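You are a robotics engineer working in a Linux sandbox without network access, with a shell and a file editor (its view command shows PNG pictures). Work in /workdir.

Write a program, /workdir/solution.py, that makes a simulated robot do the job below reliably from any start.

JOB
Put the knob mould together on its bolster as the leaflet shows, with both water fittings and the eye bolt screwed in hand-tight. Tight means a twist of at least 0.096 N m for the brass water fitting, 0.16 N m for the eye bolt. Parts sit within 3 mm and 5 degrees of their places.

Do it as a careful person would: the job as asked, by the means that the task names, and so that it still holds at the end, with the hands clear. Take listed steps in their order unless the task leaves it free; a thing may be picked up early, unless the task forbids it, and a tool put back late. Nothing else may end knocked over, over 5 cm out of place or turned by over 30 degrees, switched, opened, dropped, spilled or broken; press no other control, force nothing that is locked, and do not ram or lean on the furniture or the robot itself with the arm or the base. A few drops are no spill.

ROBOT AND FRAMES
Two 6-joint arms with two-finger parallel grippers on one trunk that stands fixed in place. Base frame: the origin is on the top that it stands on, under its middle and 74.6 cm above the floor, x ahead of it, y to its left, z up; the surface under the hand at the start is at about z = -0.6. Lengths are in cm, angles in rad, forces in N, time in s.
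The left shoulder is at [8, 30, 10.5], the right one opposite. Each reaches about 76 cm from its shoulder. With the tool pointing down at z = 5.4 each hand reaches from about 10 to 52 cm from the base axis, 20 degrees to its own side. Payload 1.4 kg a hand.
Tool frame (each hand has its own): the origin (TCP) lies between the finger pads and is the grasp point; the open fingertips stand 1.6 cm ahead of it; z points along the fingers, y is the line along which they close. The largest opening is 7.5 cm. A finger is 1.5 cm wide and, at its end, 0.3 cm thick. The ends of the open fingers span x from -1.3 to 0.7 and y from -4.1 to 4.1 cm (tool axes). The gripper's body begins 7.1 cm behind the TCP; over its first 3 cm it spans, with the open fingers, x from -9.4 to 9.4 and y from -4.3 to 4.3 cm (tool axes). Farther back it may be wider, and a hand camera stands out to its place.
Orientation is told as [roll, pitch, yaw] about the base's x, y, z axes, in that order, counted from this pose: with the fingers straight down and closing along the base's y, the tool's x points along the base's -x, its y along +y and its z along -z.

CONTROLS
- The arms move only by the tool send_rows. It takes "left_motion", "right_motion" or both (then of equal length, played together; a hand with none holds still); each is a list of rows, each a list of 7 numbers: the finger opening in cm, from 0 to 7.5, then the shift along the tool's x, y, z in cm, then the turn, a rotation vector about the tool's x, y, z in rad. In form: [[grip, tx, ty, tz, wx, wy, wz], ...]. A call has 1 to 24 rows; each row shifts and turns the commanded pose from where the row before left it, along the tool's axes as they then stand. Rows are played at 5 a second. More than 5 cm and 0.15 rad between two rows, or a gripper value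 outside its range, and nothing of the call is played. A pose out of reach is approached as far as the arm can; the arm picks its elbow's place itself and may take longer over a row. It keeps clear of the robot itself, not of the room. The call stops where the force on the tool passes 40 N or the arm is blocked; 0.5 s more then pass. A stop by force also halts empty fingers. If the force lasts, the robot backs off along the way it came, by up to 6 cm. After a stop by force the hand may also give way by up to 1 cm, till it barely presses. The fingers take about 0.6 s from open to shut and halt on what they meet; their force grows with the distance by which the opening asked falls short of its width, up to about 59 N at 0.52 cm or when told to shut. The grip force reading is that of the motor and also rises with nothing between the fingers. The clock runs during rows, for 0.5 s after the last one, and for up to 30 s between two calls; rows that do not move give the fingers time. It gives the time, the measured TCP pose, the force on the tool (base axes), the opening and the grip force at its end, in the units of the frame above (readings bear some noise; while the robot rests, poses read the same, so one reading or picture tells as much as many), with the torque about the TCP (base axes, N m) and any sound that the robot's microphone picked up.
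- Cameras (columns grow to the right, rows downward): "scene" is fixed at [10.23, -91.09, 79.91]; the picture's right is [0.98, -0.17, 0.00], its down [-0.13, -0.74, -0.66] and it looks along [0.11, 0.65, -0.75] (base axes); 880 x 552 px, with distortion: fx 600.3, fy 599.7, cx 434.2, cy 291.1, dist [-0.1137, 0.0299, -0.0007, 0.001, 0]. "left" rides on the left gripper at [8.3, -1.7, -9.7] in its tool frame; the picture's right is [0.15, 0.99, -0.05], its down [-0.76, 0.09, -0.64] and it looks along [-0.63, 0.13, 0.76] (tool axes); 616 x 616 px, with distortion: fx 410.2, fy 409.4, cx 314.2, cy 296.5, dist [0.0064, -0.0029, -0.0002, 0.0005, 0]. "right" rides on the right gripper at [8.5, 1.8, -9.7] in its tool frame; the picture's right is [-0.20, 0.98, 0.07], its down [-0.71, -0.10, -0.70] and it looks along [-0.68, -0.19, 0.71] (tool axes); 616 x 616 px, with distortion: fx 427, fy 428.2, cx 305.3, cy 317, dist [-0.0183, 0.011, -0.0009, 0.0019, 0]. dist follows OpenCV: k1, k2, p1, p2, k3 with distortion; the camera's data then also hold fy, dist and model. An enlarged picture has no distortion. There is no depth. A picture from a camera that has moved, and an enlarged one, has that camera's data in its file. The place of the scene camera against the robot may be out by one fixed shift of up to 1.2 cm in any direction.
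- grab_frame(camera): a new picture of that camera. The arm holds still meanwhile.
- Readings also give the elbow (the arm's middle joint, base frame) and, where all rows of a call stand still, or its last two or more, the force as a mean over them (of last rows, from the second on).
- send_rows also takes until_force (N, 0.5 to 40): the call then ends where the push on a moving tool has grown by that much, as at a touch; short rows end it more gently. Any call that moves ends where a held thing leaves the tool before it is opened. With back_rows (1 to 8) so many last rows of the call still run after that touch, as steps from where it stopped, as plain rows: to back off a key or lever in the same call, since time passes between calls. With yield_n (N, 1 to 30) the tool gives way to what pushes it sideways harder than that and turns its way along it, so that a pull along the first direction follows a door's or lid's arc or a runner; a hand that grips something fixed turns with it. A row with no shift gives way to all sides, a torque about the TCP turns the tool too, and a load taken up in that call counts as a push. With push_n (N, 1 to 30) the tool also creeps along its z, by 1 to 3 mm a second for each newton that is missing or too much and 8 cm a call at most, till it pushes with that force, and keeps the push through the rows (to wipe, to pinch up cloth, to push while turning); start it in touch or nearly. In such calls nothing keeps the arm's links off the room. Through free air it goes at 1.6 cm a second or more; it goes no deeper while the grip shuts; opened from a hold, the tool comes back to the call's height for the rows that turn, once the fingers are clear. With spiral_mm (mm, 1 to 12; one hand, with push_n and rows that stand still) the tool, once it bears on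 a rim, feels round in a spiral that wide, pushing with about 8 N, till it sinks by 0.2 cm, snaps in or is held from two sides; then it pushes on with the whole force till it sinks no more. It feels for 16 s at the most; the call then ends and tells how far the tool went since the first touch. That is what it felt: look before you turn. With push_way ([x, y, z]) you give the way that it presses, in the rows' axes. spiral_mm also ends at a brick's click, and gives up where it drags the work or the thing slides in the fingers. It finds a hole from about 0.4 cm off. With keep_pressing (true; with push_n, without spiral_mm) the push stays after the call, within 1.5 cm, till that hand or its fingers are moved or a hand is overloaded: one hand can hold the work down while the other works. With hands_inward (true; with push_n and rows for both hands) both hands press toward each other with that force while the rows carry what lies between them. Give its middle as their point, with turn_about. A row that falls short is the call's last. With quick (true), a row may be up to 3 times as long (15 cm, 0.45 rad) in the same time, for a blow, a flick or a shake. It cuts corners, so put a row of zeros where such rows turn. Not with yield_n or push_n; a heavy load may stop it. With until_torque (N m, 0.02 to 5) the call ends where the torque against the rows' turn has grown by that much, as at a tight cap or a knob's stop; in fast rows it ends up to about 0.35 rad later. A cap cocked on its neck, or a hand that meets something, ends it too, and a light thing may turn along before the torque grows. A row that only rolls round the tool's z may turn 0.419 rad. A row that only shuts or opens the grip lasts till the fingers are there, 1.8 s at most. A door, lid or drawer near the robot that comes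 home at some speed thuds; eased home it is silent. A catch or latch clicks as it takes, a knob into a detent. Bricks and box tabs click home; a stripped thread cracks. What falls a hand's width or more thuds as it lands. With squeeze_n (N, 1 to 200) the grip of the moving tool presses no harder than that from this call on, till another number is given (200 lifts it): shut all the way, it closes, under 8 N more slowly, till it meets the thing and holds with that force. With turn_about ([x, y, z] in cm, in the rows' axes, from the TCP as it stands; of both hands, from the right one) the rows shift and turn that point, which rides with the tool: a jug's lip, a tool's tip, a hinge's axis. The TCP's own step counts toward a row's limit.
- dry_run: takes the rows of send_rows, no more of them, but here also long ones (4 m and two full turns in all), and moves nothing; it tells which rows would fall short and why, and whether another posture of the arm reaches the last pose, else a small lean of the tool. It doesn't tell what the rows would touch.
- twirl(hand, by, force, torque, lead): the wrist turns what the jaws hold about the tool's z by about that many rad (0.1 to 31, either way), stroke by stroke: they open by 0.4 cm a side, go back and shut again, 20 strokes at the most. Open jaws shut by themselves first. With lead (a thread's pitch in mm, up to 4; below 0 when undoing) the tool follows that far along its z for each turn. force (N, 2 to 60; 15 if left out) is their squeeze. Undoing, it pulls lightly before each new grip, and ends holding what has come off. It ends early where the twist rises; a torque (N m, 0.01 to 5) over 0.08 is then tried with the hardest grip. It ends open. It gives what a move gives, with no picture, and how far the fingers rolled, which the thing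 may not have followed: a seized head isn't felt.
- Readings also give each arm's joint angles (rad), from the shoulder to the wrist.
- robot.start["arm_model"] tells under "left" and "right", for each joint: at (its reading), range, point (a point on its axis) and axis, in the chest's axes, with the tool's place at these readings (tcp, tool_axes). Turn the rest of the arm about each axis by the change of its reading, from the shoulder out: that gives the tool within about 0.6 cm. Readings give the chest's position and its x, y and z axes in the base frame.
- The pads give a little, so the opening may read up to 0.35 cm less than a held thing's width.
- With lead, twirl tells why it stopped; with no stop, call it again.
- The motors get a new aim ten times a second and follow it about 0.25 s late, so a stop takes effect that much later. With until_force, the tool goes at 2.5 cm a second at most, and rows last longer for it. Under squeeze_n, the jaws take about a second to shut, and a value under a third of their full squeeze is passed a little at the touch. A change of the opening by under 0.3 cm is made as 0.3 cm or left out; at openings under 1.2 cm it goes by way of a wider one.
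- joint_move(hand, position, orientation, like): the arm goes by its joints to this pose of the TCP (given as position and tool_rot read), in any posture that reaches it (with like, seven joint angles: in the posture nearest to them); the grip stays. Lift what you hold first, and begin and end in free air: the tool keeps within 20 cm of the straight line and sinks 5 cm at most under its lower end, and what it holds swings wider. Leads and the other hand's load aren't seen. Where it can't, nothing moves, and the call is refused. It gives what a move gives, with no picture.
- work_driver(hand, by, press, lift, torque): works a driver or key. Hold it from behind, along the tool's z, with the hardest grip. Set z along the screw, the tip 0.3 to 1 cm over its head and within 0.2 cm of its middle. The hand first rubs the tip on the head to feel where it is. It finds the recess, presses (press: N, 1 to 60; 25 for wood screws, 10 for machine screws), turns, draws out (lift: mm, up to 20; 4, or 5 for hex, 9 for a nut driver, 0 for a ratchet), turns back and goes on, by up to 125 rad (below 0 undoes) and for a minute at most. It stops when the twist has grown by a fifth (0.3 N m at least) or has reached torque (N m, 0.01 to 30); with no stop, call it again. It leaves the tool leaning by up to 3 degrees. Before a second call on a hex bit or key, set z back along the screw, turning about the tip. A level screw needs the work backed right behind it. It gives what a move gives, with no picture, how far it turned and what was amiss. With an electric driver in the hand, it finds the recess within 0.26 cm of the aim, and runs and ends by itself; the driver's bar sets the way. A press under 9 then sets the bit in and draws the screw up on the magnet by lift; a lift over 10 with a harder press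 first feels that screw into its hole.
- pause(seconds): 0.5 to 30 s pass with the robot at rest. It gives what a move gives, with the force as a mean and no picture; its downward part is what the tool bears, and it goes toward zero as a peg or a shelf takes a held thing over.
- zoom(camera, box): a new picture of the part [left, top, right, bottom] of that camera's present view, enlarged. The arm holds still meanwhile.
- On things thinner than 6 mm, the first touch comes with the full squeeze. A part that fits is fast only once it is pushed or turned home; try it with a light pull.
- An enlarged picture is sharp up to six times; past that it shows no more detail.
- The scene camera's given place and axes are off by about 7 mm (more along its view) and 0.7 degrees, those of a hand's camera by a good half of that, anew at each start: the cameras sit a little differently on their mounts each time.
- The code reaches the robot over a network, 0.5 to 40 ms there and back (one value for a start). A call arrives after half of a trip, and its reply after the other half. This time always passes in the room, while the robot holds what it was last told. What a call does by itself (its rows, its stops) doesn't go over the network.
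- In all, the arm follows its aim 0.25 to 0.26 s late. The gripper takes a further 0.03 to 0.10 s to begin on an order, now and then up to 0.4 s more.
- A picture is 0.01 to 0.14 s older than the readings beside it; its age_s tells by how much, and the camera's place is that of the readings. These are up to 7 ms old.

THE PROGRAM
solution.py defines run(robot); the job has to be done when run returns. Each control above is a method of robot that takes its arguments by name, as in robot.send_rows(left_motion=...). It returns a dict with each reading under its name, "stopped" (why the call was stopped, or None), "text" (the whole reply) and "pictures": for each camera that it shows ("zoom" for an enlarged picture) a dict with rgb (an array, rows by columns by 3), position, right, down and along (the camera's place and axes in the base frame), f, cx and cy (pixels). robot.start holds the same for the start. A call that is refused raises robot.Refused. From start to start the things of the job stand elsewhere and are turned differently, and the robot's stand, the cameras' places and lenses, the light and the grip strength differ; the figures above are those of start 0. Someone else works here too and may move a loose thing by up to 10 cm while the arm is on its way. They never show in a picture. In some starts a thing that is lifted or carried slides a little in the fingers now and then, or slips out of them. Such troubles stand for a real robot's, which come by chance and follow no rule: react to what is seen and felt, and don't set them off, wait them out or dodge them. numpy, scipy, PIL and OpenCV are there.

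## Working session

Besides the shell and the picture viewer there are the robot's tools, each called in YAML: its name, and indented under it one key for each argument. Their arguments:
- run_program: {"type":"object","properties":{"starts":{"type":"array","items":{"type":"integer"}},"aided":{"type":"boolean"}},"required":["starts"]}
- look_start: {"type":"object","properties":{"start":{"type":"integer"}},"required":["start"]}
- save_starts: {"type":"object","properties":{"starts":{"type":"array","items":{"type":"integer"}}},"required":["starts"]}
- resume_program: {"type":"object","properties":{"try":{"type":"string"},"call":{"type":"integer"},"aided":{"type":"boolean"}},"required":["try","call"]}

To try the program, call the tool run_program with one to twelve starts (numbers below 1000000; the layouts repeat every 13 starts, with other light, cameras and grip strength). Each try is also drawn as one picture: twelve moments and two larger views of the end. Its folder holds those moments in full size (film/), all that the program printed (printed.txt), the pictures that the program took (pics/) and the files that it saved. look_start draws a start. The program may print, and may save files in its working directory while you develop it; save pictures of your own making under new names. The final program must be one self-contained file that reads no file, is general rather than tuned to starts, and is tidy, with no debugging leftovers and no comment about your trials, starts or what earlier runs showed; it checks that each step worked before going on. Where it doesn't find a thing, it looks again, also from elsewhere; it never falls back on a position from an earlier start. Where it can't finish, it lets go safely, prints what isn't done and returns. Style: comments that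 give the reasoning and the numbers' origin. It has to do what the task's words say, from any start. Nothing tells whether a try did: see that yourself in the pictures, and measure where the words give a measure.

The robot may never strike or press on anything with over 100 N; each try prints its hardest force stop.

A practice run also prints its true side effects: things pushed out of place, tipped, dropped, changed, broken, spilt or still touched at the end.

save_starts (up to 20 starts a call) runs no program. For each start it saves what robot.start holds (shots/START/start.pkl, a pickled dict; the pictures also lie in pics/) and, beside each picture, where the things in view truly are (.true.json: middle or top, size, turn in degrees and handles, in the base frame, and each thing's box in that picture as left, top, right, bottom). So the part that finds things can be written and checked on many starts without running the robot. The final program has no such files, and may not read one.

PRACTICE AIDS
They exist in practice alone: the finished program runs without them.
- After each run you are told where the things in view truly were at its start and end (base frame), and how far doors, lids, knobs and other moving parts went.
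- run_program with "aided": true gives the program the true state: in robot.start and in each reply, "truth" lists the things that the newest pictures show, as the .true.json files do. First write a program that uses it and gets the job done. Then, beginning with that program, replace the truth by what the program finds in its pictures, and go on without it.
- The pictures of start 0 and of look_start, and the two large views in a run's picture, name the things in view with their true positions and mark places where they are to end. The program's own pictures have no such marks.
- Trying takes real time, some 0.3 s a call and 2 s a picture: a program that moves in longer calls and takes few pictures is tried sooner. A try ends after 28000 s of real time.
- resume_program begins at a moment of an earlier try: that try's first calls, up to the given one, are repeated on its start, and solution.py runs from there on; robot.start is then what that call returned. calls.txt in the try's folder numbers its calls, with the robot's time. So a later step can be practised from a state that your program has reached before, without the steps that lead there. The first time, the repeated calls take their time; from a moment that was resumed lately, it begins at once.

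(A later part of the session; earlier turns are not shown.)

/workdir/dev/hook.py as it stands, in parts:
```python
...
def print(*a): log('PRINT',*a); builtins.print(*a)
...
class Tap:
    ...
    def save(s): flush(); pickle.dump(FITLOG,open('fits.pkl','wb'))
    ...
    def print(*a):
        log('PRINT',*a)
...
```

View /workdir/runs/036_start109/film.png

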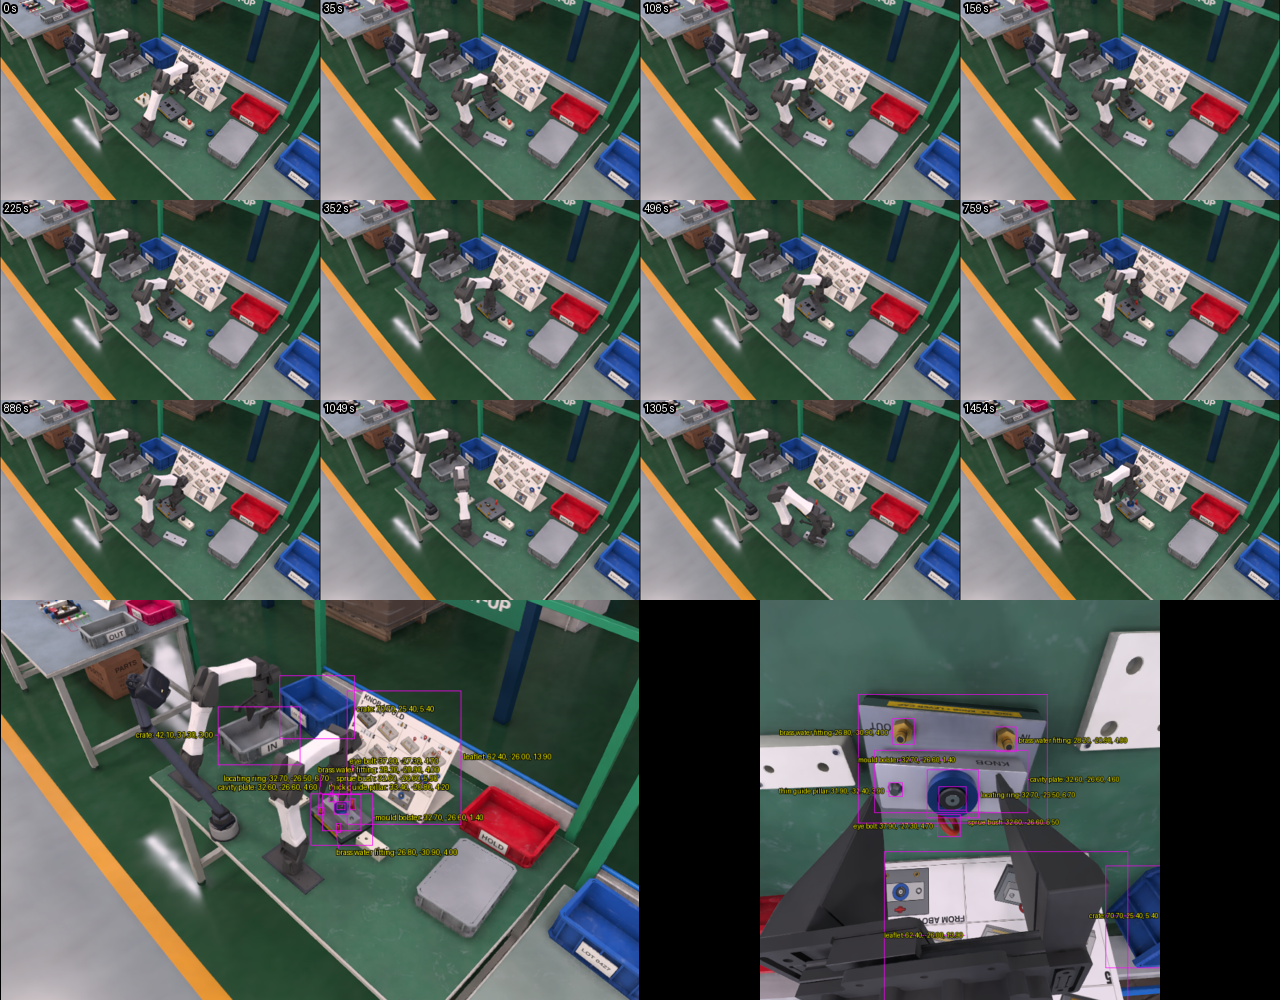

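run_program:
  starts: [113,114,115,116,117,118]

```text
start 113: the program ran to its end; ended at 1210 s after 894 calls; force stops 0; side effects: none; picture: runs/037_start113/film.png
truly, at the start (base frame, cm): thick guide pillar middle [30.0, -5.7, 3.2], turned -85.0 degrees; thin guide pillar middle [23.7, -6.3, 2.8], turned -85.0 degrees; round knob core middle [35.9, 1.8, 1.5], turned -98.0 degrees; oblong cap core middle [38.6, -5.7, 1.5], turned 35.0 degrees; cavity plate middle [17.0, -37.5, 1.0], turned -90.0 degrees; sprue bush middle [35.3, -36.8, 2.2], turned -85.0 degrees; locating ring middle [26.0, -51.8, 0.2], turned -73.0 degrees; brass water fitting middle [29.4, 0.6, 2.1], turned -85.0 degrees; brass water fitting middle [23.1, 0.0, 2.1], turned -85.0 degrees; eye bolt middle [35.8, -42.6, 4.3], turned -85.0 degrees; crate middle [39.9, 31.2, 3.3], turned -13.0 degrees; crate middle [69.5, 31.3, 5.1], turned -83.0 degrees; crate middle [49.3, -71.1, 3.3], turned -8.0 degrees; mould bolster middle [34.1, -22.9, 1.4], turned -80.0 degrees
truly, at the end (base frame, cm): thick guide pillar middle [33.1, -16.9, 4.3], turned -63.0 degrees; thin guide pillar middle [35.1, -29.0, 3.9], turned 158.0 degrees; cavity plate middle [34.0, -22.9, 4.7], turned -81.0 degrees; sprue bush middle [34.0, -22.9, 5.6], turned -59.0 degrees; locating ring middle [34.0, -22.9, 6.8], turned -1.0 degrees; brass water fitting middle [29.5, -29.1, 4.1], turned -37.0 degrees; brass water fitting middle [27.8, -18.7, 4.1], turned 2.0 degrees; eye bolt middle [39.5, -22.0, 4.7], turned 9.0 degrees; crate middle [39.9, 31.2, 3.3], turned -13.0 degrees; mould bolster middle [34.1, -22.9, 1.4], turned -80.0 degrees; crate middle [69.5, 31.3, 5.1], turned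 -83.0 degrees; leaflet middle [63.0, -17.9, 12.1], turned -69.0 degrees
The eye bolt: stopped in row 1 (right hand): the held thing left the tool; the commanded pose is now the measured one.
The mould is put together.

start 114: the program ran to its end; ended at 1751 s after 1072 calls; force stops 0; side effects: none; picture: runs/037_start114/film.png
truly, at the start (base frame, cm): thick guide pillar middle [24.1, -5.4, 3.5], turned -84.0 degrees; thin guide pillar middle [30.2, -4.7, 3.1], turned -84.0 degrees; round knob core middle [44.5, 4.1, 1.8], turned -64.0 degrees; oblong cap core middle [42.4, -1.6, 1.8], turned 43.0 degrees; cavity plate middle [19.5, -42.7, 1.3], turned -101.0 degrees; sprue bush middle [35.9, -35.9, 2.5], turned -84.0 degrees; locating ring middle [32.3, -51.6, 0.6], turned -92.0 degrees; brass water fitting middle [29.5, 1.3, 2.3], turned -84.0 degrees; brass water fitting middle [23.5, 0.7, 2.3], turned -84.0 degrees; eye bolt middle [36.5, -41.6, 4.5], turned -84.0 degrees; crate middle [37.4, 36.7, 3.6], turned 3.0 degrees; crate middle [67.5, 29.1, 5.9], turned -84.0 degrees; crate middle [46.4, -71.5, 3.6], turned -22.0 degrees; mould bolster middle [34.5, -22.5, 1.7], turned -88.0 degrees
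truly, at the end (base frame, cm): thick guide pillar middle [34.2, -16.6, 4.5], turned -64.0 degrees; thin guide pillar middle [34.7, -28.4, 4.1], turned 146.0 degrees; cavity plate middle [34.4, -22.5, 4.9], turned -88.0 degrees; sprue bush middle [34.4, -22.5, 5.7], turned -67.0 degrees; locating ring middle [34.4, -22.5, 7.0], turned 169.0 degrees; brass water fitting middle [29.4, -27.8, 4.3], turned -68.0 degrees; brass water fitting middle [29.0, -17.7, 4.3], turned -88.0 degrees; eye bolt middle [39.8, -22.3, 4.9], turned 77.0 degrees; crate middle [37.4, 36.7, 3.6], turned 3.0 degrees; mould bolster middle [34.5, -22.5, 1.7], turned -88.0 degrees; crate middle [67.5, 29.1, 5.9], turned -84.0 degrees; leaflet middle [59.9, -25.6, 12.3], turned -77.0 degrees
The IN water fitting: stopped in row 2 (right hand): the held thing left the tool; the commanded pose is now the measured one.
The locating ring: stopped in row 3 (right hand): the held thing left the tool; the commanded pose is now the measured one.
The mould is put together.

start 115: the program ran to its end; ended at 1274 s after 937 calls; force stops 0; side effects: none; picture: runs/037_start115/film.png
truly, at the start (base frame, cm): thick guide pillar middle [29.7, -2.6, 2.9], turned -84.0 degrees; thin guide pillar middle [23.7, -3.2, 2.5], turned -84.0 degrees; round knob core middle [35.4, -3.1, 1.3], turned -74.0 degrees; oblong cap core middle [33.6, 6.5, 1.3], turned 21.0 degrees; cavity plate middle [26.4, -40.5, 0.8], turned -84.0 degrees; sprue bush middle [35.7, -33.7, 1.9], turned -84.0 degrees; locating ring middle [43.3, -40.3, 0.0], turned -89.0 degrees; brass water fitting middle [29.0, 3.4, 1.8], turned -84.0 degrees; brass water fitting middle [23.0, 2.8, 1.8], turned -84.0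 degrees; eye bolt middle [36.4, -39.3, 3.9], turned -84.0 degrees; crate middle [37.8, 36.3, 2.9], turned 11.0 degrees; mould bolster middle [33.0, -18.3, 1.1], turned -84.0 degrees; leaflet middle [51.0, -12.0, 12.3], turned -84.0 degrees; crate middle [68.1, 38.1, 4.9], turned -80.0 degrees; crate middle [45.0, -68.2, 2.9], turned -7.0 degrees
truly, at the end (base frame, cm): thick guide pillar middle [32.3, -12.5, 3.9], turned -44.0 degrees; thin guide pillar middle [33.6, -24.0, 3.5], turned 155.0 degrees; cavity plate middle [33.0, -18.2, 4.3], turned -84.0 degrees; sprue bush middle [32.9, -18.3, 5.2], turned -61.0 degrees; locating ring middle [32.9, -18.2, 6.4], turned -22.0 degrees; brass water fitting middle [27.2, -13.9, 3.7], turned -93.0 degrees; brass water fitting middle [28.3, -23.9, 3.7], turned -53.0 degrees; eye bolt middle [38.2, -17.7, 4.4], turned -138.0 degrees; crate middle [37.8, 36.3, 2.9], turned 11.0 degrees; mould bolster middle [33.0, -18.3, 1.1], turned -84.0 degrees; leaflet middle [51.1, -11.9, 12.3], turned -84.0 degrees; crate middle [68.1, 38.1, 4.9], turned -80.0 degrees
The mould is put together.

start 116: the program ran to its end; ended at 1507 s after 1053 calls; force stops 0; side effects: none; picture: runs/037_start116/film.png
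truly, at the start (base frame, cm): thick guide pillar middle [19.1, -9.7, 2.8], turned -92.0 degrees; thin guide pillar middle [24.9, -9.9, 2.5], turned -92.0 degrees; round knob core middle [32.8, -6.3, 1.3], turned -97.0 degrees; oblong cap core middle [32.5, -13.2, 1.3], turned 39.0 degrees; cavity plate middle [11.5, -49.0, 0.8], turned -73.0 degrees; sprue bush middle [26.5, -41.8, 1.9], turned -92.0 degrees; locating ring middle [34.0, -54.5, 0.1], turned -82.0 degrees; brass water fitting middle [25.1, -4.1, 1.8], turned -92.0 degrees; brass water fitting middle [19.3, -3.9, 1.8], turned -92.0 degrees; eye bolt middle [26.3, -47.3, 3.8], turned -92.0 degrees; crate middle [38.5, 29.6, 3.2], turned -4.0 degrees; crate middle [31.6, -76.6, 3.2], turned 9.0 degrees; crate middle [66.8, 22.5, 5.6], turned -104.0 degrees; mould bolster middle [26.9, -26.7, 1.1], turned -98.0 degrees
truly, at the end (base frame, cm): thick guide pillar middle [27.8, -21.1, 3.8], turned -62.0 degrees; thin guide pillar middle [26.1, -32.2, 3.4], turned 114.0 degrees; cavity plate middle [26.9, -26.6, 4.2], turned -99.0 degrees; sprue bush middle [26.9, -26.7, 5.0], turned -36.0 degrees; locating ring middle [26.9, -26.7, 6.2], turned -70.0 degrees; brass water fitting middle [21.2, -30.7, 3.6], turned 56.0 degrees; brass water fitting middle [22.6, -21.1, 3.6], turned 36.0 degrees; eye bolt middle [31.9, -27.4, 4.2], turned -167.0 degrees; crate middle [38.5, 29.6, 3.2], turned -4.0 degrees; mould bolster middle [26.9, -26.7, 1.1], turned -98.0 degrees; crate middle [66.8, 22.5, 5.6], turned -104.0 degrees; leaflet middle [55.4, -17.0, 12.4], turned -78.0 degrees
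The mould is put together.

start 117: the program ran to its end; ended at 1573 s after 1192 calls; force stops 0; side effects: none; picture: runs/037_start117/film.png
truly, at the start (base frame, cm): thick guide pillar middle [24.6, -10.4, 2.8], turned -93.0 degrees; thin guide pillar middle [18.7, -10.0, 2.5], turned -93.0 degrees; round knob core middle [33.1, -11.0, 1.2], turned -67.0 degrees; oblong cap core middle [32.7, -5.7, 1.2], turned -13.0 degrees; cavity plate middle [14.7, -46.6, 0.8], turned -108.0 degrees; sprue bush middle [25.4, -42.3, 1.9], turned -93.0 degrees; locating ring middle [27.5, -60.2, 0.0], turned -118.0 degrees; brass water fitting middle [24.9, -4.5, 1.7], turned -93.0 degrees; eye bolt middle [25.1, -47.8, 3.8], turned -93.0 degrees; crate middle [39.3, 27.3, 2.7], turned -4.0 degrees; leaflet middle [52.1, -35.6, 11.8], turned -72.0 degrees; mould bolster middle [25.6, -28.5, 1.1], turned -92.0 degrees; crate middle [69.4, 20.1, 5.8], turned -91.0 degrees
truly, at the end (base frame, cm): thick guide pillar middle [25.9, -22.9, 3.8], turned -66.0 degrees; thin guide pillar middle [25.4, -34.2, 3.4], turned -159.0 degrees; cavity plate middle [25.7, -28.5, 4.2], turned -92.0 degrees; sprue bush middle [25.7, -28.5, 5.0], turned -52.0 degrees; locating ring middle [25.7, -28.5, 6.2], turned 172.0 degrees; brass water fitting middle [20.8, -23.5, 3.6], turned 108.0 degrees; brass water fitting middle [20.4, -33.2, 3.6], turned 69.0 degrees; eye bolt middle [30.7, -28.7, 4.2], turned -75.0 degrees; crate middle [39.3, 27.3, 2.7], turned -4.0 degrees; mould bolster middle [25.7, -28.5, 1.1], turned -92.0 degrees; leaflet middle [52.2, -35.6, 11.8], turned -72.0 degrees; crate middle [69.4, 20.1, 5.8], turned -91.0 degrees
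The oblong core: stopped in row 4 (right hand): the held thing left the tool; the commanded pose is now the measured one.
The locating ring: stopped in row 2 (right hand): the held thing left the tool; the commanded pose is now the measured one.
The mould is put together.

start 118: the program ran to its end; ended at 1380 s after 1010 calls; force stops 0; side effects: none; picture: runs/037_start118/film.png
truly, at the start (base frame, cm): thick guide pillar middle [25.8, -5.3, 2.9], turned -89.0 degrees; thin guide pillar middle [19.4, -5.4, 2.5], turned -89.0 degrees; round knob core middle [38.3, -2.0, 1.2], turned -85.0 degrees; oblong cap core middle [32.3, 0.2, 1.2], turned -36.0 degrees; cavity plate middle [19.6, -45.5, 0.7], turned -83.0 degrees; sprue bush middle [28.5, -36.6, 1.9], turned -89.0 degrees; locating ring middle [29.4, -50.0, -0.1], turned -76.0 degrees; brass water fitting middle [25.7, 1.1, 1.7], turned -89.0 degrees; brass water fitting middle [19.4, 1.0, 1.7], turned -89.0 degrees; eye bolt middle [28.6, -42.6, 4.0], turned -89.0 degrees; crate middle [37.2, 32.1, 2.7], turned -7.0 degrees; crate middle [34.4, -74.8, 2.7], turned -11.0 degrees; crate middle [65.4, 29.8, 5.2], turned -100.0 degrees; mould bolster middle [27.3, -21.1, 1.0], turned -89.0 degrees
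truly, at the end (base frame, cm): thick guide pillar middle [27.3, -14.9, 4.0], turned -62.0 degrees; thin guide pillar middle [27.4, -27.2, 3.6], turned 140.0 degrees; cavity plate middle [27.3, -21.0, 4.4], turned -89.0 degrees; sprue bush middle [27.3, -21.1, 5.3], turned -48.0 degrees; locating ring middle [27.3, -21.1, 6.6], turned 18.0 degrees; brass water fitting middle [21.7, -15.8, 3.8], turned 76.0 degrees; brass water fitting middle [21.8, -26.5, 3.8], turned 16.0 degrees; eye bolt middle [32.9, -21.0, 4.4], turned 139.0 degrees; crate middle [37.2, 32.1, 2.7], turned -7.0 degrees; mould bolster middle [27.3, -21.1, 1.0], turned -89.0 degrees; crate middle [65.4, 29.8, 5.2], turned -100.0 degrees; leaflet middle [56.6, -29.1, 12.7], turned -88.0 degrees
The round core: it is not where it was seen.
The locating ring: stopped in row 3 (right hand): the held thing left the tool; the commanded pose is now the measured one.
The mould is put together.
```

```bash
cd /workdir && head -c 1500 runs/037_start113/calls.txt; echo; for r in 036_start109 036_start111 037_start113 037_start114 037_start117 037_start118; do echo == $r; grep -n -i -E "left the tool|thud|stopped" runs/$r/calls.txt | cut -c1-260 | head; done; ls runs/037_start113; ls runs/037_start113/pics | wc -l
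```

```text
1 2.6 s send_rows
2 5.3 s send_rows
3 5.3 s grab_frame
4 6.7 s send_rows
5 6.8 s grab_frame
6 9.6 s send_rows
7 9.6 s grab_frame
8 11.3 s send_rows
9 11.4 s grab_frame
10 13.1 s send_rows
11 13.2 s grab_frame
12 15.1 s send_rows
13 15.2 s grab_frame
14 16.9 s send_rows
15 17.0 s grab_frame
16 18.7 s send_rows
17 18.8 s grab_frame
18 23.8 s send_rows
19 23.8 s grab_frame
20 25.0 s send_rows
21 25.0 s grab_frame
22 27.8 s send_rows
23 27.8 s grab_frame
24 28.8 s send_rows
25 28.8 s grab_frame
26 33.4 s send_rows
27 33.4 s grab_frame
28 36.0 s send_rows
29 36.0 s grab_frame
30 38.6 s send_rows
31 38.6 s grab_frame
32 40.1 s send_rows
33 40.1 s grab_frame
34 41.5 s send_rows
35 41.5 s grab_frame
36 73.8 s send_rows
37 74.6 s send_rows
38 75.3 s send_rows
39 75.4 s zoom
40 76.8 s send_rows
41 78.1 s send_rows
42 78.1 s zoom
43 80.0 s send_rows
44 80.7 s send_rows
45 81.8 s send_rows
46 83.6 s send_rows
47 84.7 s send_rows
48 84.8 s zoom
49 85.9 s send_rows
50 86.6 s send_rows
51 88.6 s send_rows
52 89.5 s send_rows
53 89.5 s zoom
54 89.7 s grab_frame
55 90.8 s send_rows
56 91.5 s send_rows
57 92.3 s send_rows
58 93.0 s send_rows
59 93.0 s zoom
60 93.2 s grab_frame
61 94.1 s send_rows
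62 94.8 s send_rows
63 95.6 s send_rows
64 96.5 s send_rows
65 97.5 s send_rows
66 98.4 s send_rows
67 99.3 s send_rows
68 100.3 s send_rows
69 101.2 s send_rows
70 102.2 s send_rows
71 107.0 s send_rows
72 107.7 s send_rows
73 108.9 s send_rows
74 114.4 s send_rows
75 117.1 s send_rows
76 117.2 s gra
== 036_start109
== 036_start111
== 037_start113
== 037_start114
== 037_start117
== 037_start118
calls.txt
film
film.png
pics
printed.txt
solution.py
328
```

```bash
cd /workdir && wc -l src/*.py && cat src/70_job.py
```

```text
  125 src/00_head.py
  122 src/10_shape.py
  233 src/20_parts.py
  224 src/30_view.py
   84 src/40_kin.py
  158 src/50_arm.py
  417 src/60_bench.py
  440 src/70_job.py
 1803 total
# --------------------------------------------------------------------------------------- job
# The arm is a spring: upright, it presses with 6 to 9 N for each cm by which the command leads
# the tool.  Sideways it is six times softer, so the chamfers guide a part the last millimetre.

# Where to try a hole next, from where the camera sees it.  The chamfers catch 0.17 cm or more.
PECKS = [(0, 0), (0, 0), (0, 0.15), (0, -0.15), (0.15, 0), (-0.15, 0)]

PITCH = 0.1                         # of the threads
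FULL = 200                          # a squeeze_n that leaves the gripper its whole force
TOUCH = 15                          # N; the joints' friction alone changes the reading by less
HOPELESS = 100                      # the cost of a pose in which the hand's body touches something


def opening_for(part, width):
    """How far to open the fingers round a part.  A fallen one may lie close to something."""
    return min(width + (0.9 if part.fallen else 1.6), WIDE)


class Job:
    def __init__(self, robot):
        self.arm = Arm(robot)
        self.kin = self.arm.kin
        self.bench = Bench(self.arm)
        self.load = None            # the part in the fingers
        self.held = None            # its pose in the tool's frame
        self.pull = 27.0            # N on a part that sticks; the pads slide at 25 to 40 N
        self.bound_for = DOWN       # the pose that the hand last set out for
        self.shunned = []           # those at which something then went wrong

    # ---- getting about

    def travel(self, target):
        """Up, over everything that stands on the way, and down to the target."""
        arm, kin, table = self.arm, self.kin, self.bench.table
        ends, self.bound_for = [arm.aimed, target], target
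        radii = [kin.radius(end[:3, 3]) for end in ends]
        bearings = [kin.bearing(end[:3, 3]) for end in ends]
        # The leaflet and the crates stand farther out than 32 cm; within 18 the hand has no room to turn.
        inner = np.clip(radii, 18, 32) if norm(gap(*ends) * (1, 1, 0, 9, 9, 9)) > 4 else radii
        corners = [(radii[0], bearings[0]), (inner[0], bearings[0]), (inner[1], bearings[1]), (radii[1], bearings[1])]
        route = np.array([kin.polar(*spot, 0)[:2]
                          for a, b in zip(corners, corners[1:]) for spot in np.linspace(a, b, 25)])
        lowest = np.vstack([FINGERTIPS, carry(self.held, self.load.corners)]) if self.load else FINGERTIPS
        hang = max((-lowest @ end[2, :3]).max() for end in ends)
        points = self.bench.obstacles(self.load)
        aside = norm(points[:, None, :2] - route).min(1) - max(4.5, norm(lowest[:, :2]).max()) - 1
        # Beside the route things may stand higher, as the hand widens upward at 45 degrees for 6 cm.
        tops = (points[:, 2] - np.clip(aside, 0, 6))[aside < 10]
        level = tops.max(initial=table + 4.5) + 1.2 + hang
        for end in filter(aslant, ends):        # a leaning hand sweeps wide, so all of it goes above the crates
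            level = max(level, table + 11.5, table + 9 - (np.vstack(BULK.corners) @ end[2, :3]).min())
        stops = []
        for (radius, bearing), end in zip(corners, np.repeat(ends, 2, axis=0)):
            end[:3, 3] = kin.polar(radius, bearing, max(level, end[2, 3]))
            stops.append(arm.within_reach(end))
        stops.append(arm.within_reach(target))
        for stop in stops:
            if norm(gap(arm.aimed, stop)) > 0.01:
                arm.swing(stop)

    def cost(self, frame, fingers, part, obstacles):
        """How awkward it is to have the hand there: for the wrist's turn, for want of room, and for
        what has gone wrong there before."""
        joints = self.kin.inverse(frame)
        if self.kin.slack(joints) < 0.05 or not self.kin.reaches(raised(frame, 2.5)):
            return np.inf
        near, rooms = obstacles[norm(obstacles - frame[:3, 3]) < 20], []
        for shape, points in ((BULK, near), (fingers, near[near[:, 2] > carry(frame, FINGERTIPS)[:, 2].min()])):
            corners = carry(frame, np.vstack(shape.corners))
            aloft = corners[:, 2] - self.bench.ground(corners, part)
            rooms += [shape.distance(carry(inv(frame), points)), aloft.min()]
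        body, beside, below = min(rooms[:2]), rooms[2], rooms[3]
        touching = HOPELESS * (body < 0.3) + 0.6 * HOPELESS * (beside < 0.2 or below < -0.2)
        mishaps = sum(max(0, 1 - norm(gap(frame, other) * (0.1, 0.1, 0, 1, 1, 1))) for other in self.shunned)
        turned = 0.3 * joints[5] ** 2 + 25 * frame[2, 1] ** 2
        return turned + 3 * max(0, 1.5 - min(body, beside)) ** 2 + touching + 3 * mishaps ** 3

    def seat_for(self, part, held, width):
        """The cost and the pose on the bolster of the best way round to put in a part held so."""
        if tilt_of(held @ DOWN) > 1.25 or (aslant(held) and not part.slim):     # better stood on the mat first
            return np.inf, None
        obstacles, fingers = self.bench.obstacles(part), fingers_shape(width + 0.8)
        seats = [at(*part.seat, turn) for turn in part.turns]
        short = (part.depth - 2 * part.bite) * aslant(held)
        costs = [self.cost(raised(self.bench.mould.pose @ seat @ inv(held), short), fingers, part, obstacles)
                 for seat in seats]
        return min(costs), seats[np.argmin(costs)]

    def grasp_for(self, part):
        """The best pose of the tool in the part's frame, the width that the fingers meet, and the cost there."""
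        obstacles, least, choice = self.bench.obstacles(part), np.inf, None
        choices = [(self.cost(part.pose @ grasp, fingers_shape(opening_for(part, width)), part, obstacles),
                    (20 if part.twist else 5) * tilt_of(grasp @ DOWN), grasp, width)
                   for grasp, width in part.grasps(part.pose, rolls=(0, -0.35, 0.35))]
        for cost, onward, grasp, width in sorted(choices, key=lambda one: one[0] + one[1]):
            tilt = min(map(tilt_of, part.ways_down(inv(grasp))), default=PI)
            detour = 0.4 * HOPELESS + 5 * tilt_of(part.pose @ grasp @ DOWN) + 10 * tilt     # by way of the mat
            if cost + onward < least and not self.bench.started(part):
                onward += self.seat_for(part, inv(grasp), width)[0]
            if cost + min(onward, detour) < least:
                least, choice = cost + min(onward, detour), (grasp, width, cost)
        if choice is None:
            raise Trouble("it is out of reach")
        return choice

    def spot_for(self, part):
        """Where on the mat to stand the load.  If the hand cannot lean so far, where to lay it so
        that it can be taken in a better way; failing that too, where to leave it as it is."""
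        bench, hand = self.bench, inv(self.held)
        obstacles, fingers = bench.obstacles(part), fingers_shape(self.arm.opening + 1)
        places = [at(*spot, yaw) for spot in bench.free_spots(part) for yaw in np.arange(0, 2 * PI, 0.3)]
        as_it_is = at(*-carry(part.pose, part.middle)[:2], -carry(part.pose, part.corners)[:, 2].min()) @ part.pose
        for rest in part.ways_down(self.held) + [as_it_is]:
            better = [grasp for grasp, width in part.grasps(rest)
                      if tilt_of(rest) > 0.5 and self.gets_on(part, inv(grasp), width)]
            choices = []
            for frame in (place @ rest for place in places):
                cost = self.cost(frame @ hand, fingers, part, obstacles)
                if cost < HOPELESS / 2 and part.shape.distance(carry(inv(frame), obstacles)) > 0.5:
                    later = min([self.cost(frame @ grasp, fingers, part, obstacles) for grasp in better] + [HOPELESS])
                    choices.append((cost + later, frame))
            if choices:
                return min(choices, key=lambda one: one[0])[1]
        raise Trouble("there is no room to put it down")

    def gets_on(self, part, held, width):
        """Whether a part held so can be stood up, on the mat or in its seat."""
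        on_mat = any(tilt_of(rest) == 0 for rest in part.ways_down(held))
        return on_mat or self.seat_for(part, held, width)[0] < HOPELESS / 2

    # ---- picking up

    def lookout(self, part, tool):
        """A pose from which a part is in sight, with room for the wide open fingers.  It is that
        one if it will do, else one higher up or turned round."""
        wide, obstacles = fingers_shape(WIDE), self.bench.obstacles(part)
        for turn, height in product(sorted(np.arange(-2, 2.1, 0.5), key=abs), np.arange(0, 5.1, 0.5)):
            frame = nudged(backed(tool, height), (0, 0, 0, 0, 0, turn))
            room = min(shape.distance(carry(inv(frame), obstacles)) for shape in (wide, BULK))
            if room > 0.5 and self.bench.in_sight(part, frame) and (turn == 0 or self.kin.reaches(frame)):
                return frame
        return tool

    def sweep(self, part):
        """Pushes a lying part into the open with the nearly shut fingers, if there is room for that."""
        arm, obstacles, fingers, strokes = self.arm, self.bench.obstacles(part), fingers_shape(0.3), []
        steps = np.arange(0, 14, 0.25)
        for line in (at(*carry(part.pose, part.middle), way) for way in np.arange(0, 2 * PI, 0.08)):
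            rooms = norm(carry(line, np.outer(steps, (1, 0, 0)))[:, None, :2] - obstacles[:, :2]).min(1)
            out = np.argmax(rooms > 3.5)
            if out and rooms[:out].min() > 0.55:
                for yaw, roll in product((0, PI), (0, -0.2, 0.2)):
                    frames = [line @ pose((x - part.radius, 0, 0), (roll, 0, 0)) @ hand_at((0, 0, TIP), yaw)
                              for x in np.linspace(-2, steps[out], 5)]
                    costs = [self.cost(frame, fingers, part, obstacles) for frame in frames]
                    # Once they are down, the fingers may rub along a wall.
                    strokes.append((costs[0] + 0.5 * max(costs) + 0.3 * steps[out], frames[0], frames[-1]))
        cost, first, last = min(strokes, key=lambda one: one[0], default=(np.inf, None, None))
        if cost < HOPELESS / 2:
            arm.grip = 0.3
            self.travel(backed(first, 6))
            arm.slide(first, 0.6, until_force=TOUCH)
            arm.settle(first, 0.1)
            part.lost = True
            arm.slide(nudged(last, gap(first, arm.aimed)), 0.5, until_force=TOUCH)
            raise Trouble("it had to be pushed out of a gap")

    def take(self, part):
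        """Goes to a part, with two more looks on the way down, and grips it."""
        arm, bench = self.arm, self.bench
        grasp, width, cost = self.grasp_for(part)
        if cost > HOPELESS / 2 and self.shunned:        # it has fallen, or the fingers have not fitted round it
            self.sweep(part)

        def above(height):
            return arm.within_reach(backed(part.pose @ grasp, height))

        over = carry(part.pose, part.corners)[:, 2].max() + 0.6 + TIP - (part.pose @ grasp)[2, 3]
        arm.grip = WIDE
        self.travel(self.lookout(part, above(over + 2)))
        self.bound_for = part.pose @ grasp
        bench.refind(part)
        arm.grip = opening_for(part, width)
        arm.swing(above(gap(part.pose @ grasp, arm.aimed)[2]))
        arm.slide(above(over), 0.7, until_force=TOUCH)
        if bench.in_sight(part, arm.aimed):
            arm.settle(arm.aimed, 0.25, 2)
            bench.refind(part)
        arm.slide(above(0.2), 0.6, until_force=TOUCH)
        if not (arm.settle(part.pose @ grasp, 0.07) and self.grip(part, width, FULL)):
            raise Trouble("the fingers did not get hold of it")

    def grip(self, part, width, squeeze):
        """Shuts the fingers.  Tells whether they met the width that they should."""
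        arm = self.arm
        self.held = inv(arm.tool) @ part.pose
        self.held[1, 3] -= carry(self.held, part.middle)[1]     # shutting draws it to the middle
        arm.fingers(0, squeeze_n=squeeze)
        if abs(arm.opening + 0.08 - width) < 0.35:      # the pads give a little
            self.load = part
        return self.load is part

    def lift(self):
        """Lifts the load clear of its holder.  A pillar may sit very tight there, and then gives
        way only to a steady pull, by about 2 mm a minute."""
        arm, slid = self.arm, 0.0
        clear = arm.tool[2, 3] + 2.8
        for _ in range(300):
            before = arm.tool[2, 3]
            left, spare = clear + slid - before, self.pull + arm.force[2]
            if left < 0:
                return
            if spare > 3 and gap(arm.tool, arm.aimed)[2] < 5.5:
                arm.rise(min(spare / 10, max(left + 0.6, 1)), 0.5)
            else:
                arm.wait(10)
            rose = arm.tool[2, 3] - before
            if rose > 0.15 and arm.force[2] < -15 and spare < 12:       # too fast for the pillar: the pads slid
                self.held, slid, self.pull = at(z=rose) @ self.held, slid + rose, max(self.pull - 1.5, 18)
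            if slid > 1.5:
                break
        self.let_go()
        raise Trouble("it has not come free yet")

    def regard(self):
        """Measures how the load sits in the fingers, in which it may have slid."""
        arm, part = self.arm, self.load
        self.follow()
        view = arm.look(carry(arm.tool @ self.held, part.middle), part.radius + 1.2)
        shifts = square(17, 0.14)[:, [0, 2, 1]] @ arm.tool[:3, :3].T
        for most in (0, 0.3, 1.5):
            turned = [pose((0, 0, 1), (0, turn, 0)) @ at(z=-1) @ self.held
                      for turn in np.arange(-most, most + 0.01, 0.15)]
            frame, share, _ = best(track(view, part.shape, arm.tool @ held, shifts, [0.2, 0.2, 0.2, 0.04, 0.04, 0.05])
                                   for held in turned + guesses_near(part, self.held)[1:] * (most > 0))
            if share > (SURE if most else 1.5 * SURE):
                break
        if share < 0.7 * SURE:      # the opening tells that something is there
            raise Trouble("it is not seen in the fingers")
        self.held = inv(arm.tool) @ frame
        self.follow()

    def follow(self):
        if self.arm.opening < 0.3:
            raise Trouble("it slipped out of the fingers")
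        self.load.pose = self.arm.tool @ self.held

    # ---- putting in

    def lower(self, target, most):
        """Lowers the load upright towards that pose, till the command leads it by most() cm."""
        arm = self.arm
        slack = gap(arm.aimed, arm.tool)[2]         # what its weight and the friction take
        for _ in range(50):
            self.follow()
            level = raised(target, self.load.pose[2, 3] - target[2, 3]) @ inv(self.held)
            lead = gap(level, arm.aimed)
            push = -lead[2] - min(slack, 0.2)
            if push > most() or arm.force[2] > 29:
                return
            step = 0.2 if most() < 1 else 0.4
            lead = np.clip(lead + 0.5 * gap(arm.tool, level), -MOST_LEAD, MOST_LEAD)
            lead[2] = gap(level, arm.aimed)[2] - step
            arm.slide(nudged(level, lead), 0.2)

    def start(self, part, seat):
        """Brings the load over its seat and lowers it till it has gone in a little."""
        arm, bench = self.arm, self.bench

        def goal(height, x=0.0, y=0.0):
            return bench.mould.pose @ at(x, y, part.depth + height) @ seat @ inv(self.held)

        self.travel(goal(1.5))
        for number, aside in enumerate(PECKS):
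            self.regard()
            bench.refind_mould()
            arm.slide(goal(0.7), 0.5)
            arm.settle(goal(0.5), 0.1)
            self.regard()
            bench.refind_mould()
            arm.settle(goal(0.2, *aside), 0.05)
            most = 0.6 if part.twist else min(0.6 * (number + 1) + 1.9 * part.snug, 4)
            self.lower(goal(0, *aside) @ self.held, lambda: most * (part.twist > 0 or not bench.started(part)))
            if bench.started(part):
                return
            arm.slide(goal(0.9), 0.5)
        raise Trouble("it did not go in")

    def push_home(self, part):
        """Pushes with about 15 N at the bottom, and with 30 N where the fit holds it back.  Under
        such a push the hand gives by 2 mm and more, so its height does not tell that it is home."""
        bench = self.bench
        yaw = yaw_of(inv(bench.mould.pose) @ part.pose)
        yaw -= wrap(yaw, part.period) if part.period > 1 else 0
        self.lower(bench.mould.pose @ at(*part.seat, yaw), lambda: 6 if part.snug or bench.proud(part) > 0.1 else 2)

    def screw(self, part):
        """Runs a started thread down stroke by stroke, with a light grip and push."""
        arm, bench = self.arm, self.bench
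        for _ in range(36):         # the threads take up to 5 turns, and a stroke makes 60 to 180 degrees
            if tilt_of(arm.tool @ DOWN) < 0.06:
                stroke = max(arm.roll_room(1) - 0.1, 0)
                if arm.roll(stroke, PITCH, until_torque=0.08, squeeze_n=15) and self.tighten(part):
                    return
            self.release(2 * part.girth + 1.2)
            arm.roll(-part.period * np.floor(arm.roll_room(-1) / part.period))
            if not bench.gauge_in_seat(part):
                raise Trouble("it left its thread")
            back = wrap(yaw_of(part.pose) - yaw_of(arm.tool), part.period)
            back -= part.period * (back > arm.roll_room(-1))
            target = hand_at(carry(part.pose, (0, 0, part.tips + TIP)), yaw_of(arm.tool) + back)
            if abs(back) > 0.1:
                arm.roll(-back)
            if not (arm.settle(target, 0.1, 4) and self.grip(part, part.grips[0][1], 15)):
                raise Trouble("the fingers did not get hold of it again")
            arm.rise(-0.3)
        raise Trouble("it did not get tight")

    def tighten(self, part):
        """Turns on in small steps with the full grip.  Tells whether the thread got tight."""
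        arm, readings = self.arm, [0.0]
        # The reading holds up to 0.1 N m of the wrist's own friction, hence the wide margin.
        enough = 1.7 * part.twist + 0.1
        arm.fingers(0, squeeze_n=FULL)
        room = arm.roll_room(1)
        while room > 0.02:
            step = 0.035 if max(readings) < 2 * part.twist else 0.015
            arm.roll(step)
            room -= step
            readings.append(arm.torque[2])
            if min(readings[-2:]) > enough or readings[-1] > enough + 0.08:     # beyond one reading's noise
                return True
            if len(readings) > 4 and np.mean(readings[-3:]) < 0.07:
                break
        return False

    # ---- letting go

    def release(self, opening):
        """Takes the push off the load, which now stands by itself, and opens."""
        arm = self.arm
        self.follow()
        self.load = None
        arm.slide(arm.tool, 0.7)
        arm.fingers(opening)

    def let_go(self):
        arm, part = self.arm, self.load
        self.release(arm.opening + 0.9)
        arm.rise(carry(part.pose, part.corners)[:, 2].max() + 1 + TIP - arm.tool[2, 3])
        arm.fingers(WIDE)

    def set_down(self):
        part = self.load
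        target = self.spot_for(part)
        self.travel(raised(target, 1.5) @ inv(self.held))
        self.lower(target, lambda: 0.7)
        part.fallen = True
        self.let_go()

    def back_off(self, part):
        """After trouble: keeps hold of a load that would fall, else gets the hand clear."""
        arm = self.arm
        if arm.cramped:             # all of the robot's body lies behind the hand
            arm.slide(at(1.0, 0, 0.3) @ arm.aimed)
        arm.wait(1)                 # fingers that have lost their load take so long to shut
        if self.load and arm.opening > 0.3:
            self.follow()
            if self.bench.started(part):
                self.let_go()
            return
        if self.load:
            part.pose, self.load = arm.tool @ self.held, None
            part.lost = part.fallen = True
        if not arm.grip:
            arm.fingers(max(arm.opening + 0.9, 2 * part.girth + 1))
        arm.rise(max(0, self.bench.table + 11 - arm.aimed[2, 3]))
        arm.fingers(WIDE)

    # ---- one step of the leaflet

    def mount(self, part):
        """Goes on from wherever the part is, till the camera shows it seated."""
        bench, self.shunned = self.bench, []
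        for _ in range(16):
            try:
                bench.find_lost(part)
                if not self.load:
                    self.take(part)
                if not bench.started(part):
                    self.lift()
                    self.regard()
                    cost, seat = self.seat_for(part, self.held, self.arm.opening)
                    if cost >= HOPELESS:
                        self.set_down()
                        continue
                    self.start(part, seat)
                home = not aslant(self.arm.tool)
                if home and part.twist:
                    self.screw(part)
                elif home:
                    self.push_home(part)
                self.let_go()
                part.lost, part.fallen = not bench.gauge_in_seat(part), True
                if home and not part.lost:
                    if bench.proud(part) < 0.17:
                        bench.take_in(part)
                        return
                    part.snug = True
            except Lost:
                raise
            except Trouble as trouble:
                print(f"The {part.name}: {trouble}.")
                self.shunned.append(self.bound_for)
                with suppress(Trouble):
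                    self.back_off(part)
        raise Trouble(f"the {part.name} could not be seated")

    def withdraw(self):
        arm = self.arm
        if self.load:
            self.set_down()
        bearing = self.kin.bearing(arm.tool[:3, 3])
        arm.rise(max(0, 13 - arm.aimed[2, 3]), 1.5)
        arm.swing(arm.within_reach(hand_at(self.kin.polar(20, bearing, 16), bearing)))


def run(robot):
    job = Job(robot)
    try:
        job.bench.survey()
        for part in job.bench.parts:
            job.mount(part)
        print("The mould is put together.")
    except (Trouble, robot.Refused) as trouble:
        print(f"Stopped: {trouble}.  Not done:", ", ".join(part.name for part in job.bench.parts if not part.done))
    try:
        job.withdraw()
    except (Trouble, robot.Refused) as trouble:
        print(f"The hand could not be drawn back: {trouble}.")
```

```bash
cd /workdir && grep -n "def wait" -A4 src/50_arm.py; for r in 036_start106 036_start107 036_start108 036_start109 036_start110 036_start111 037_start113 037_start114 037_start115 037_start116 037_start117 037_start118; do echo == $r; awk '{ if ($4=="pause" && $2-p<5) printf "%s(%s) ", $1, $2; if ($4=="pause" && $2-p>=5) n++; p=$2 } END {print " long pauses:", n+0}' runs/$r/calls.txt; done; ls runs/037_start113/pics | head -8
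```

```text
61:    def wait(self, seconds):
62-        self.note(self.robot.pause(seconds=seconds))
63-
64-    def within_reach(self, frame):
65-        """That pose, or the nearest that the arm reaches: leant outward, turned, or shifted outward."""
== 036_start106
 long pauses: 0
== 036_start107
 long pauses: 40
== 036_start108
 long pauses: 0
== 036_start109
437(708.6)  long pauses: 27
== 036_start110
554(867.9)  long pauses: 40
== 036_start111
843(1103.5)  long pauses: 0
== 037_start113
484(806.9)  long pauses: 0
== 037_start114
54(89.2) 989(1634.4)  long pauses: 29
== 037_start115
 long pauses: 0
== 037_start116
 long pauses: 22
== 037_start117
810(1116.7) 1116(1466.2)  long pauses: 0
== 037_start118
578(908.3) 930(1264.0)  long pauses: 0
000_left.json
000_left.png
000_right.json
000_right.png
000_scene.json
000_scene.png
004_right.json
004_right.png
```

```bash
cd /workdir && cat > /tmp/around.py <<'E'
import sys,glob,os,re
from PIL import Image, ImageDraw
rows=[]
for a in sys.argv[2:]:
    r,c=a.split(':');c=int(c)
    fs=sorted(glob.glob(f'runs/{r}/pics/*.png'),key=lambda f:int(os.path.basename(f).split('_')[0]))
    n=[int(os.path.basename(f).split('_')[0]) for f in fs]
    rows.append((r,c,fs,n))
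    print(r,c,len(fs),n[-1], sum(1 for _ in open(f'runs/{r}/calls.txt')))
W=250
im=Image.new('RGB',(W*6,W*len(rows)))
for i,(r,c,fs,n) in enumerate(rows):
    calls=[l.split() for l in open(f'runs/{r}/calls.txt')]
    pics=[int(l[0]) for l in calls if l[3] in('zoom','grab_frame')]
    fs=fs[3:]
    k=sum(1 for p in pics if p<c)
    for j,q in enumerate(range(k-2,k+4)):
        if 0<=q<len(fs):
            p=Image.open(fs[q]).convert('RGB').resize((W,W))
            ImageDraw.Draw(p).text((2,2),f'{r[-3:]} call {pics[q]} (ev {c})',fill=(255,255,0))
            im.paste(p,(j*W,i*W))
im.save(sys.argv[1])
E
python3 /tmp/around.py /tmp/ev1.png 036_start109:437 037_start113:484 037_start114:54 036_start111:843; python3 /tmp/around.py /tmp/ev2.png 037_start114:989 037_start117:1116 037_start118:930 037_start117:810
```

```text
036_start109 437 160 961 903
037_start113 484 164 946 894
037_start114 54 200 1126 1072
036_start111 843 197 1016 963
037_start114 989 200 1126 1072
037_start117 1116 237 1251 1192
037_start118 930 204 1067 1010
037_start117 810 237 1251 1192
```

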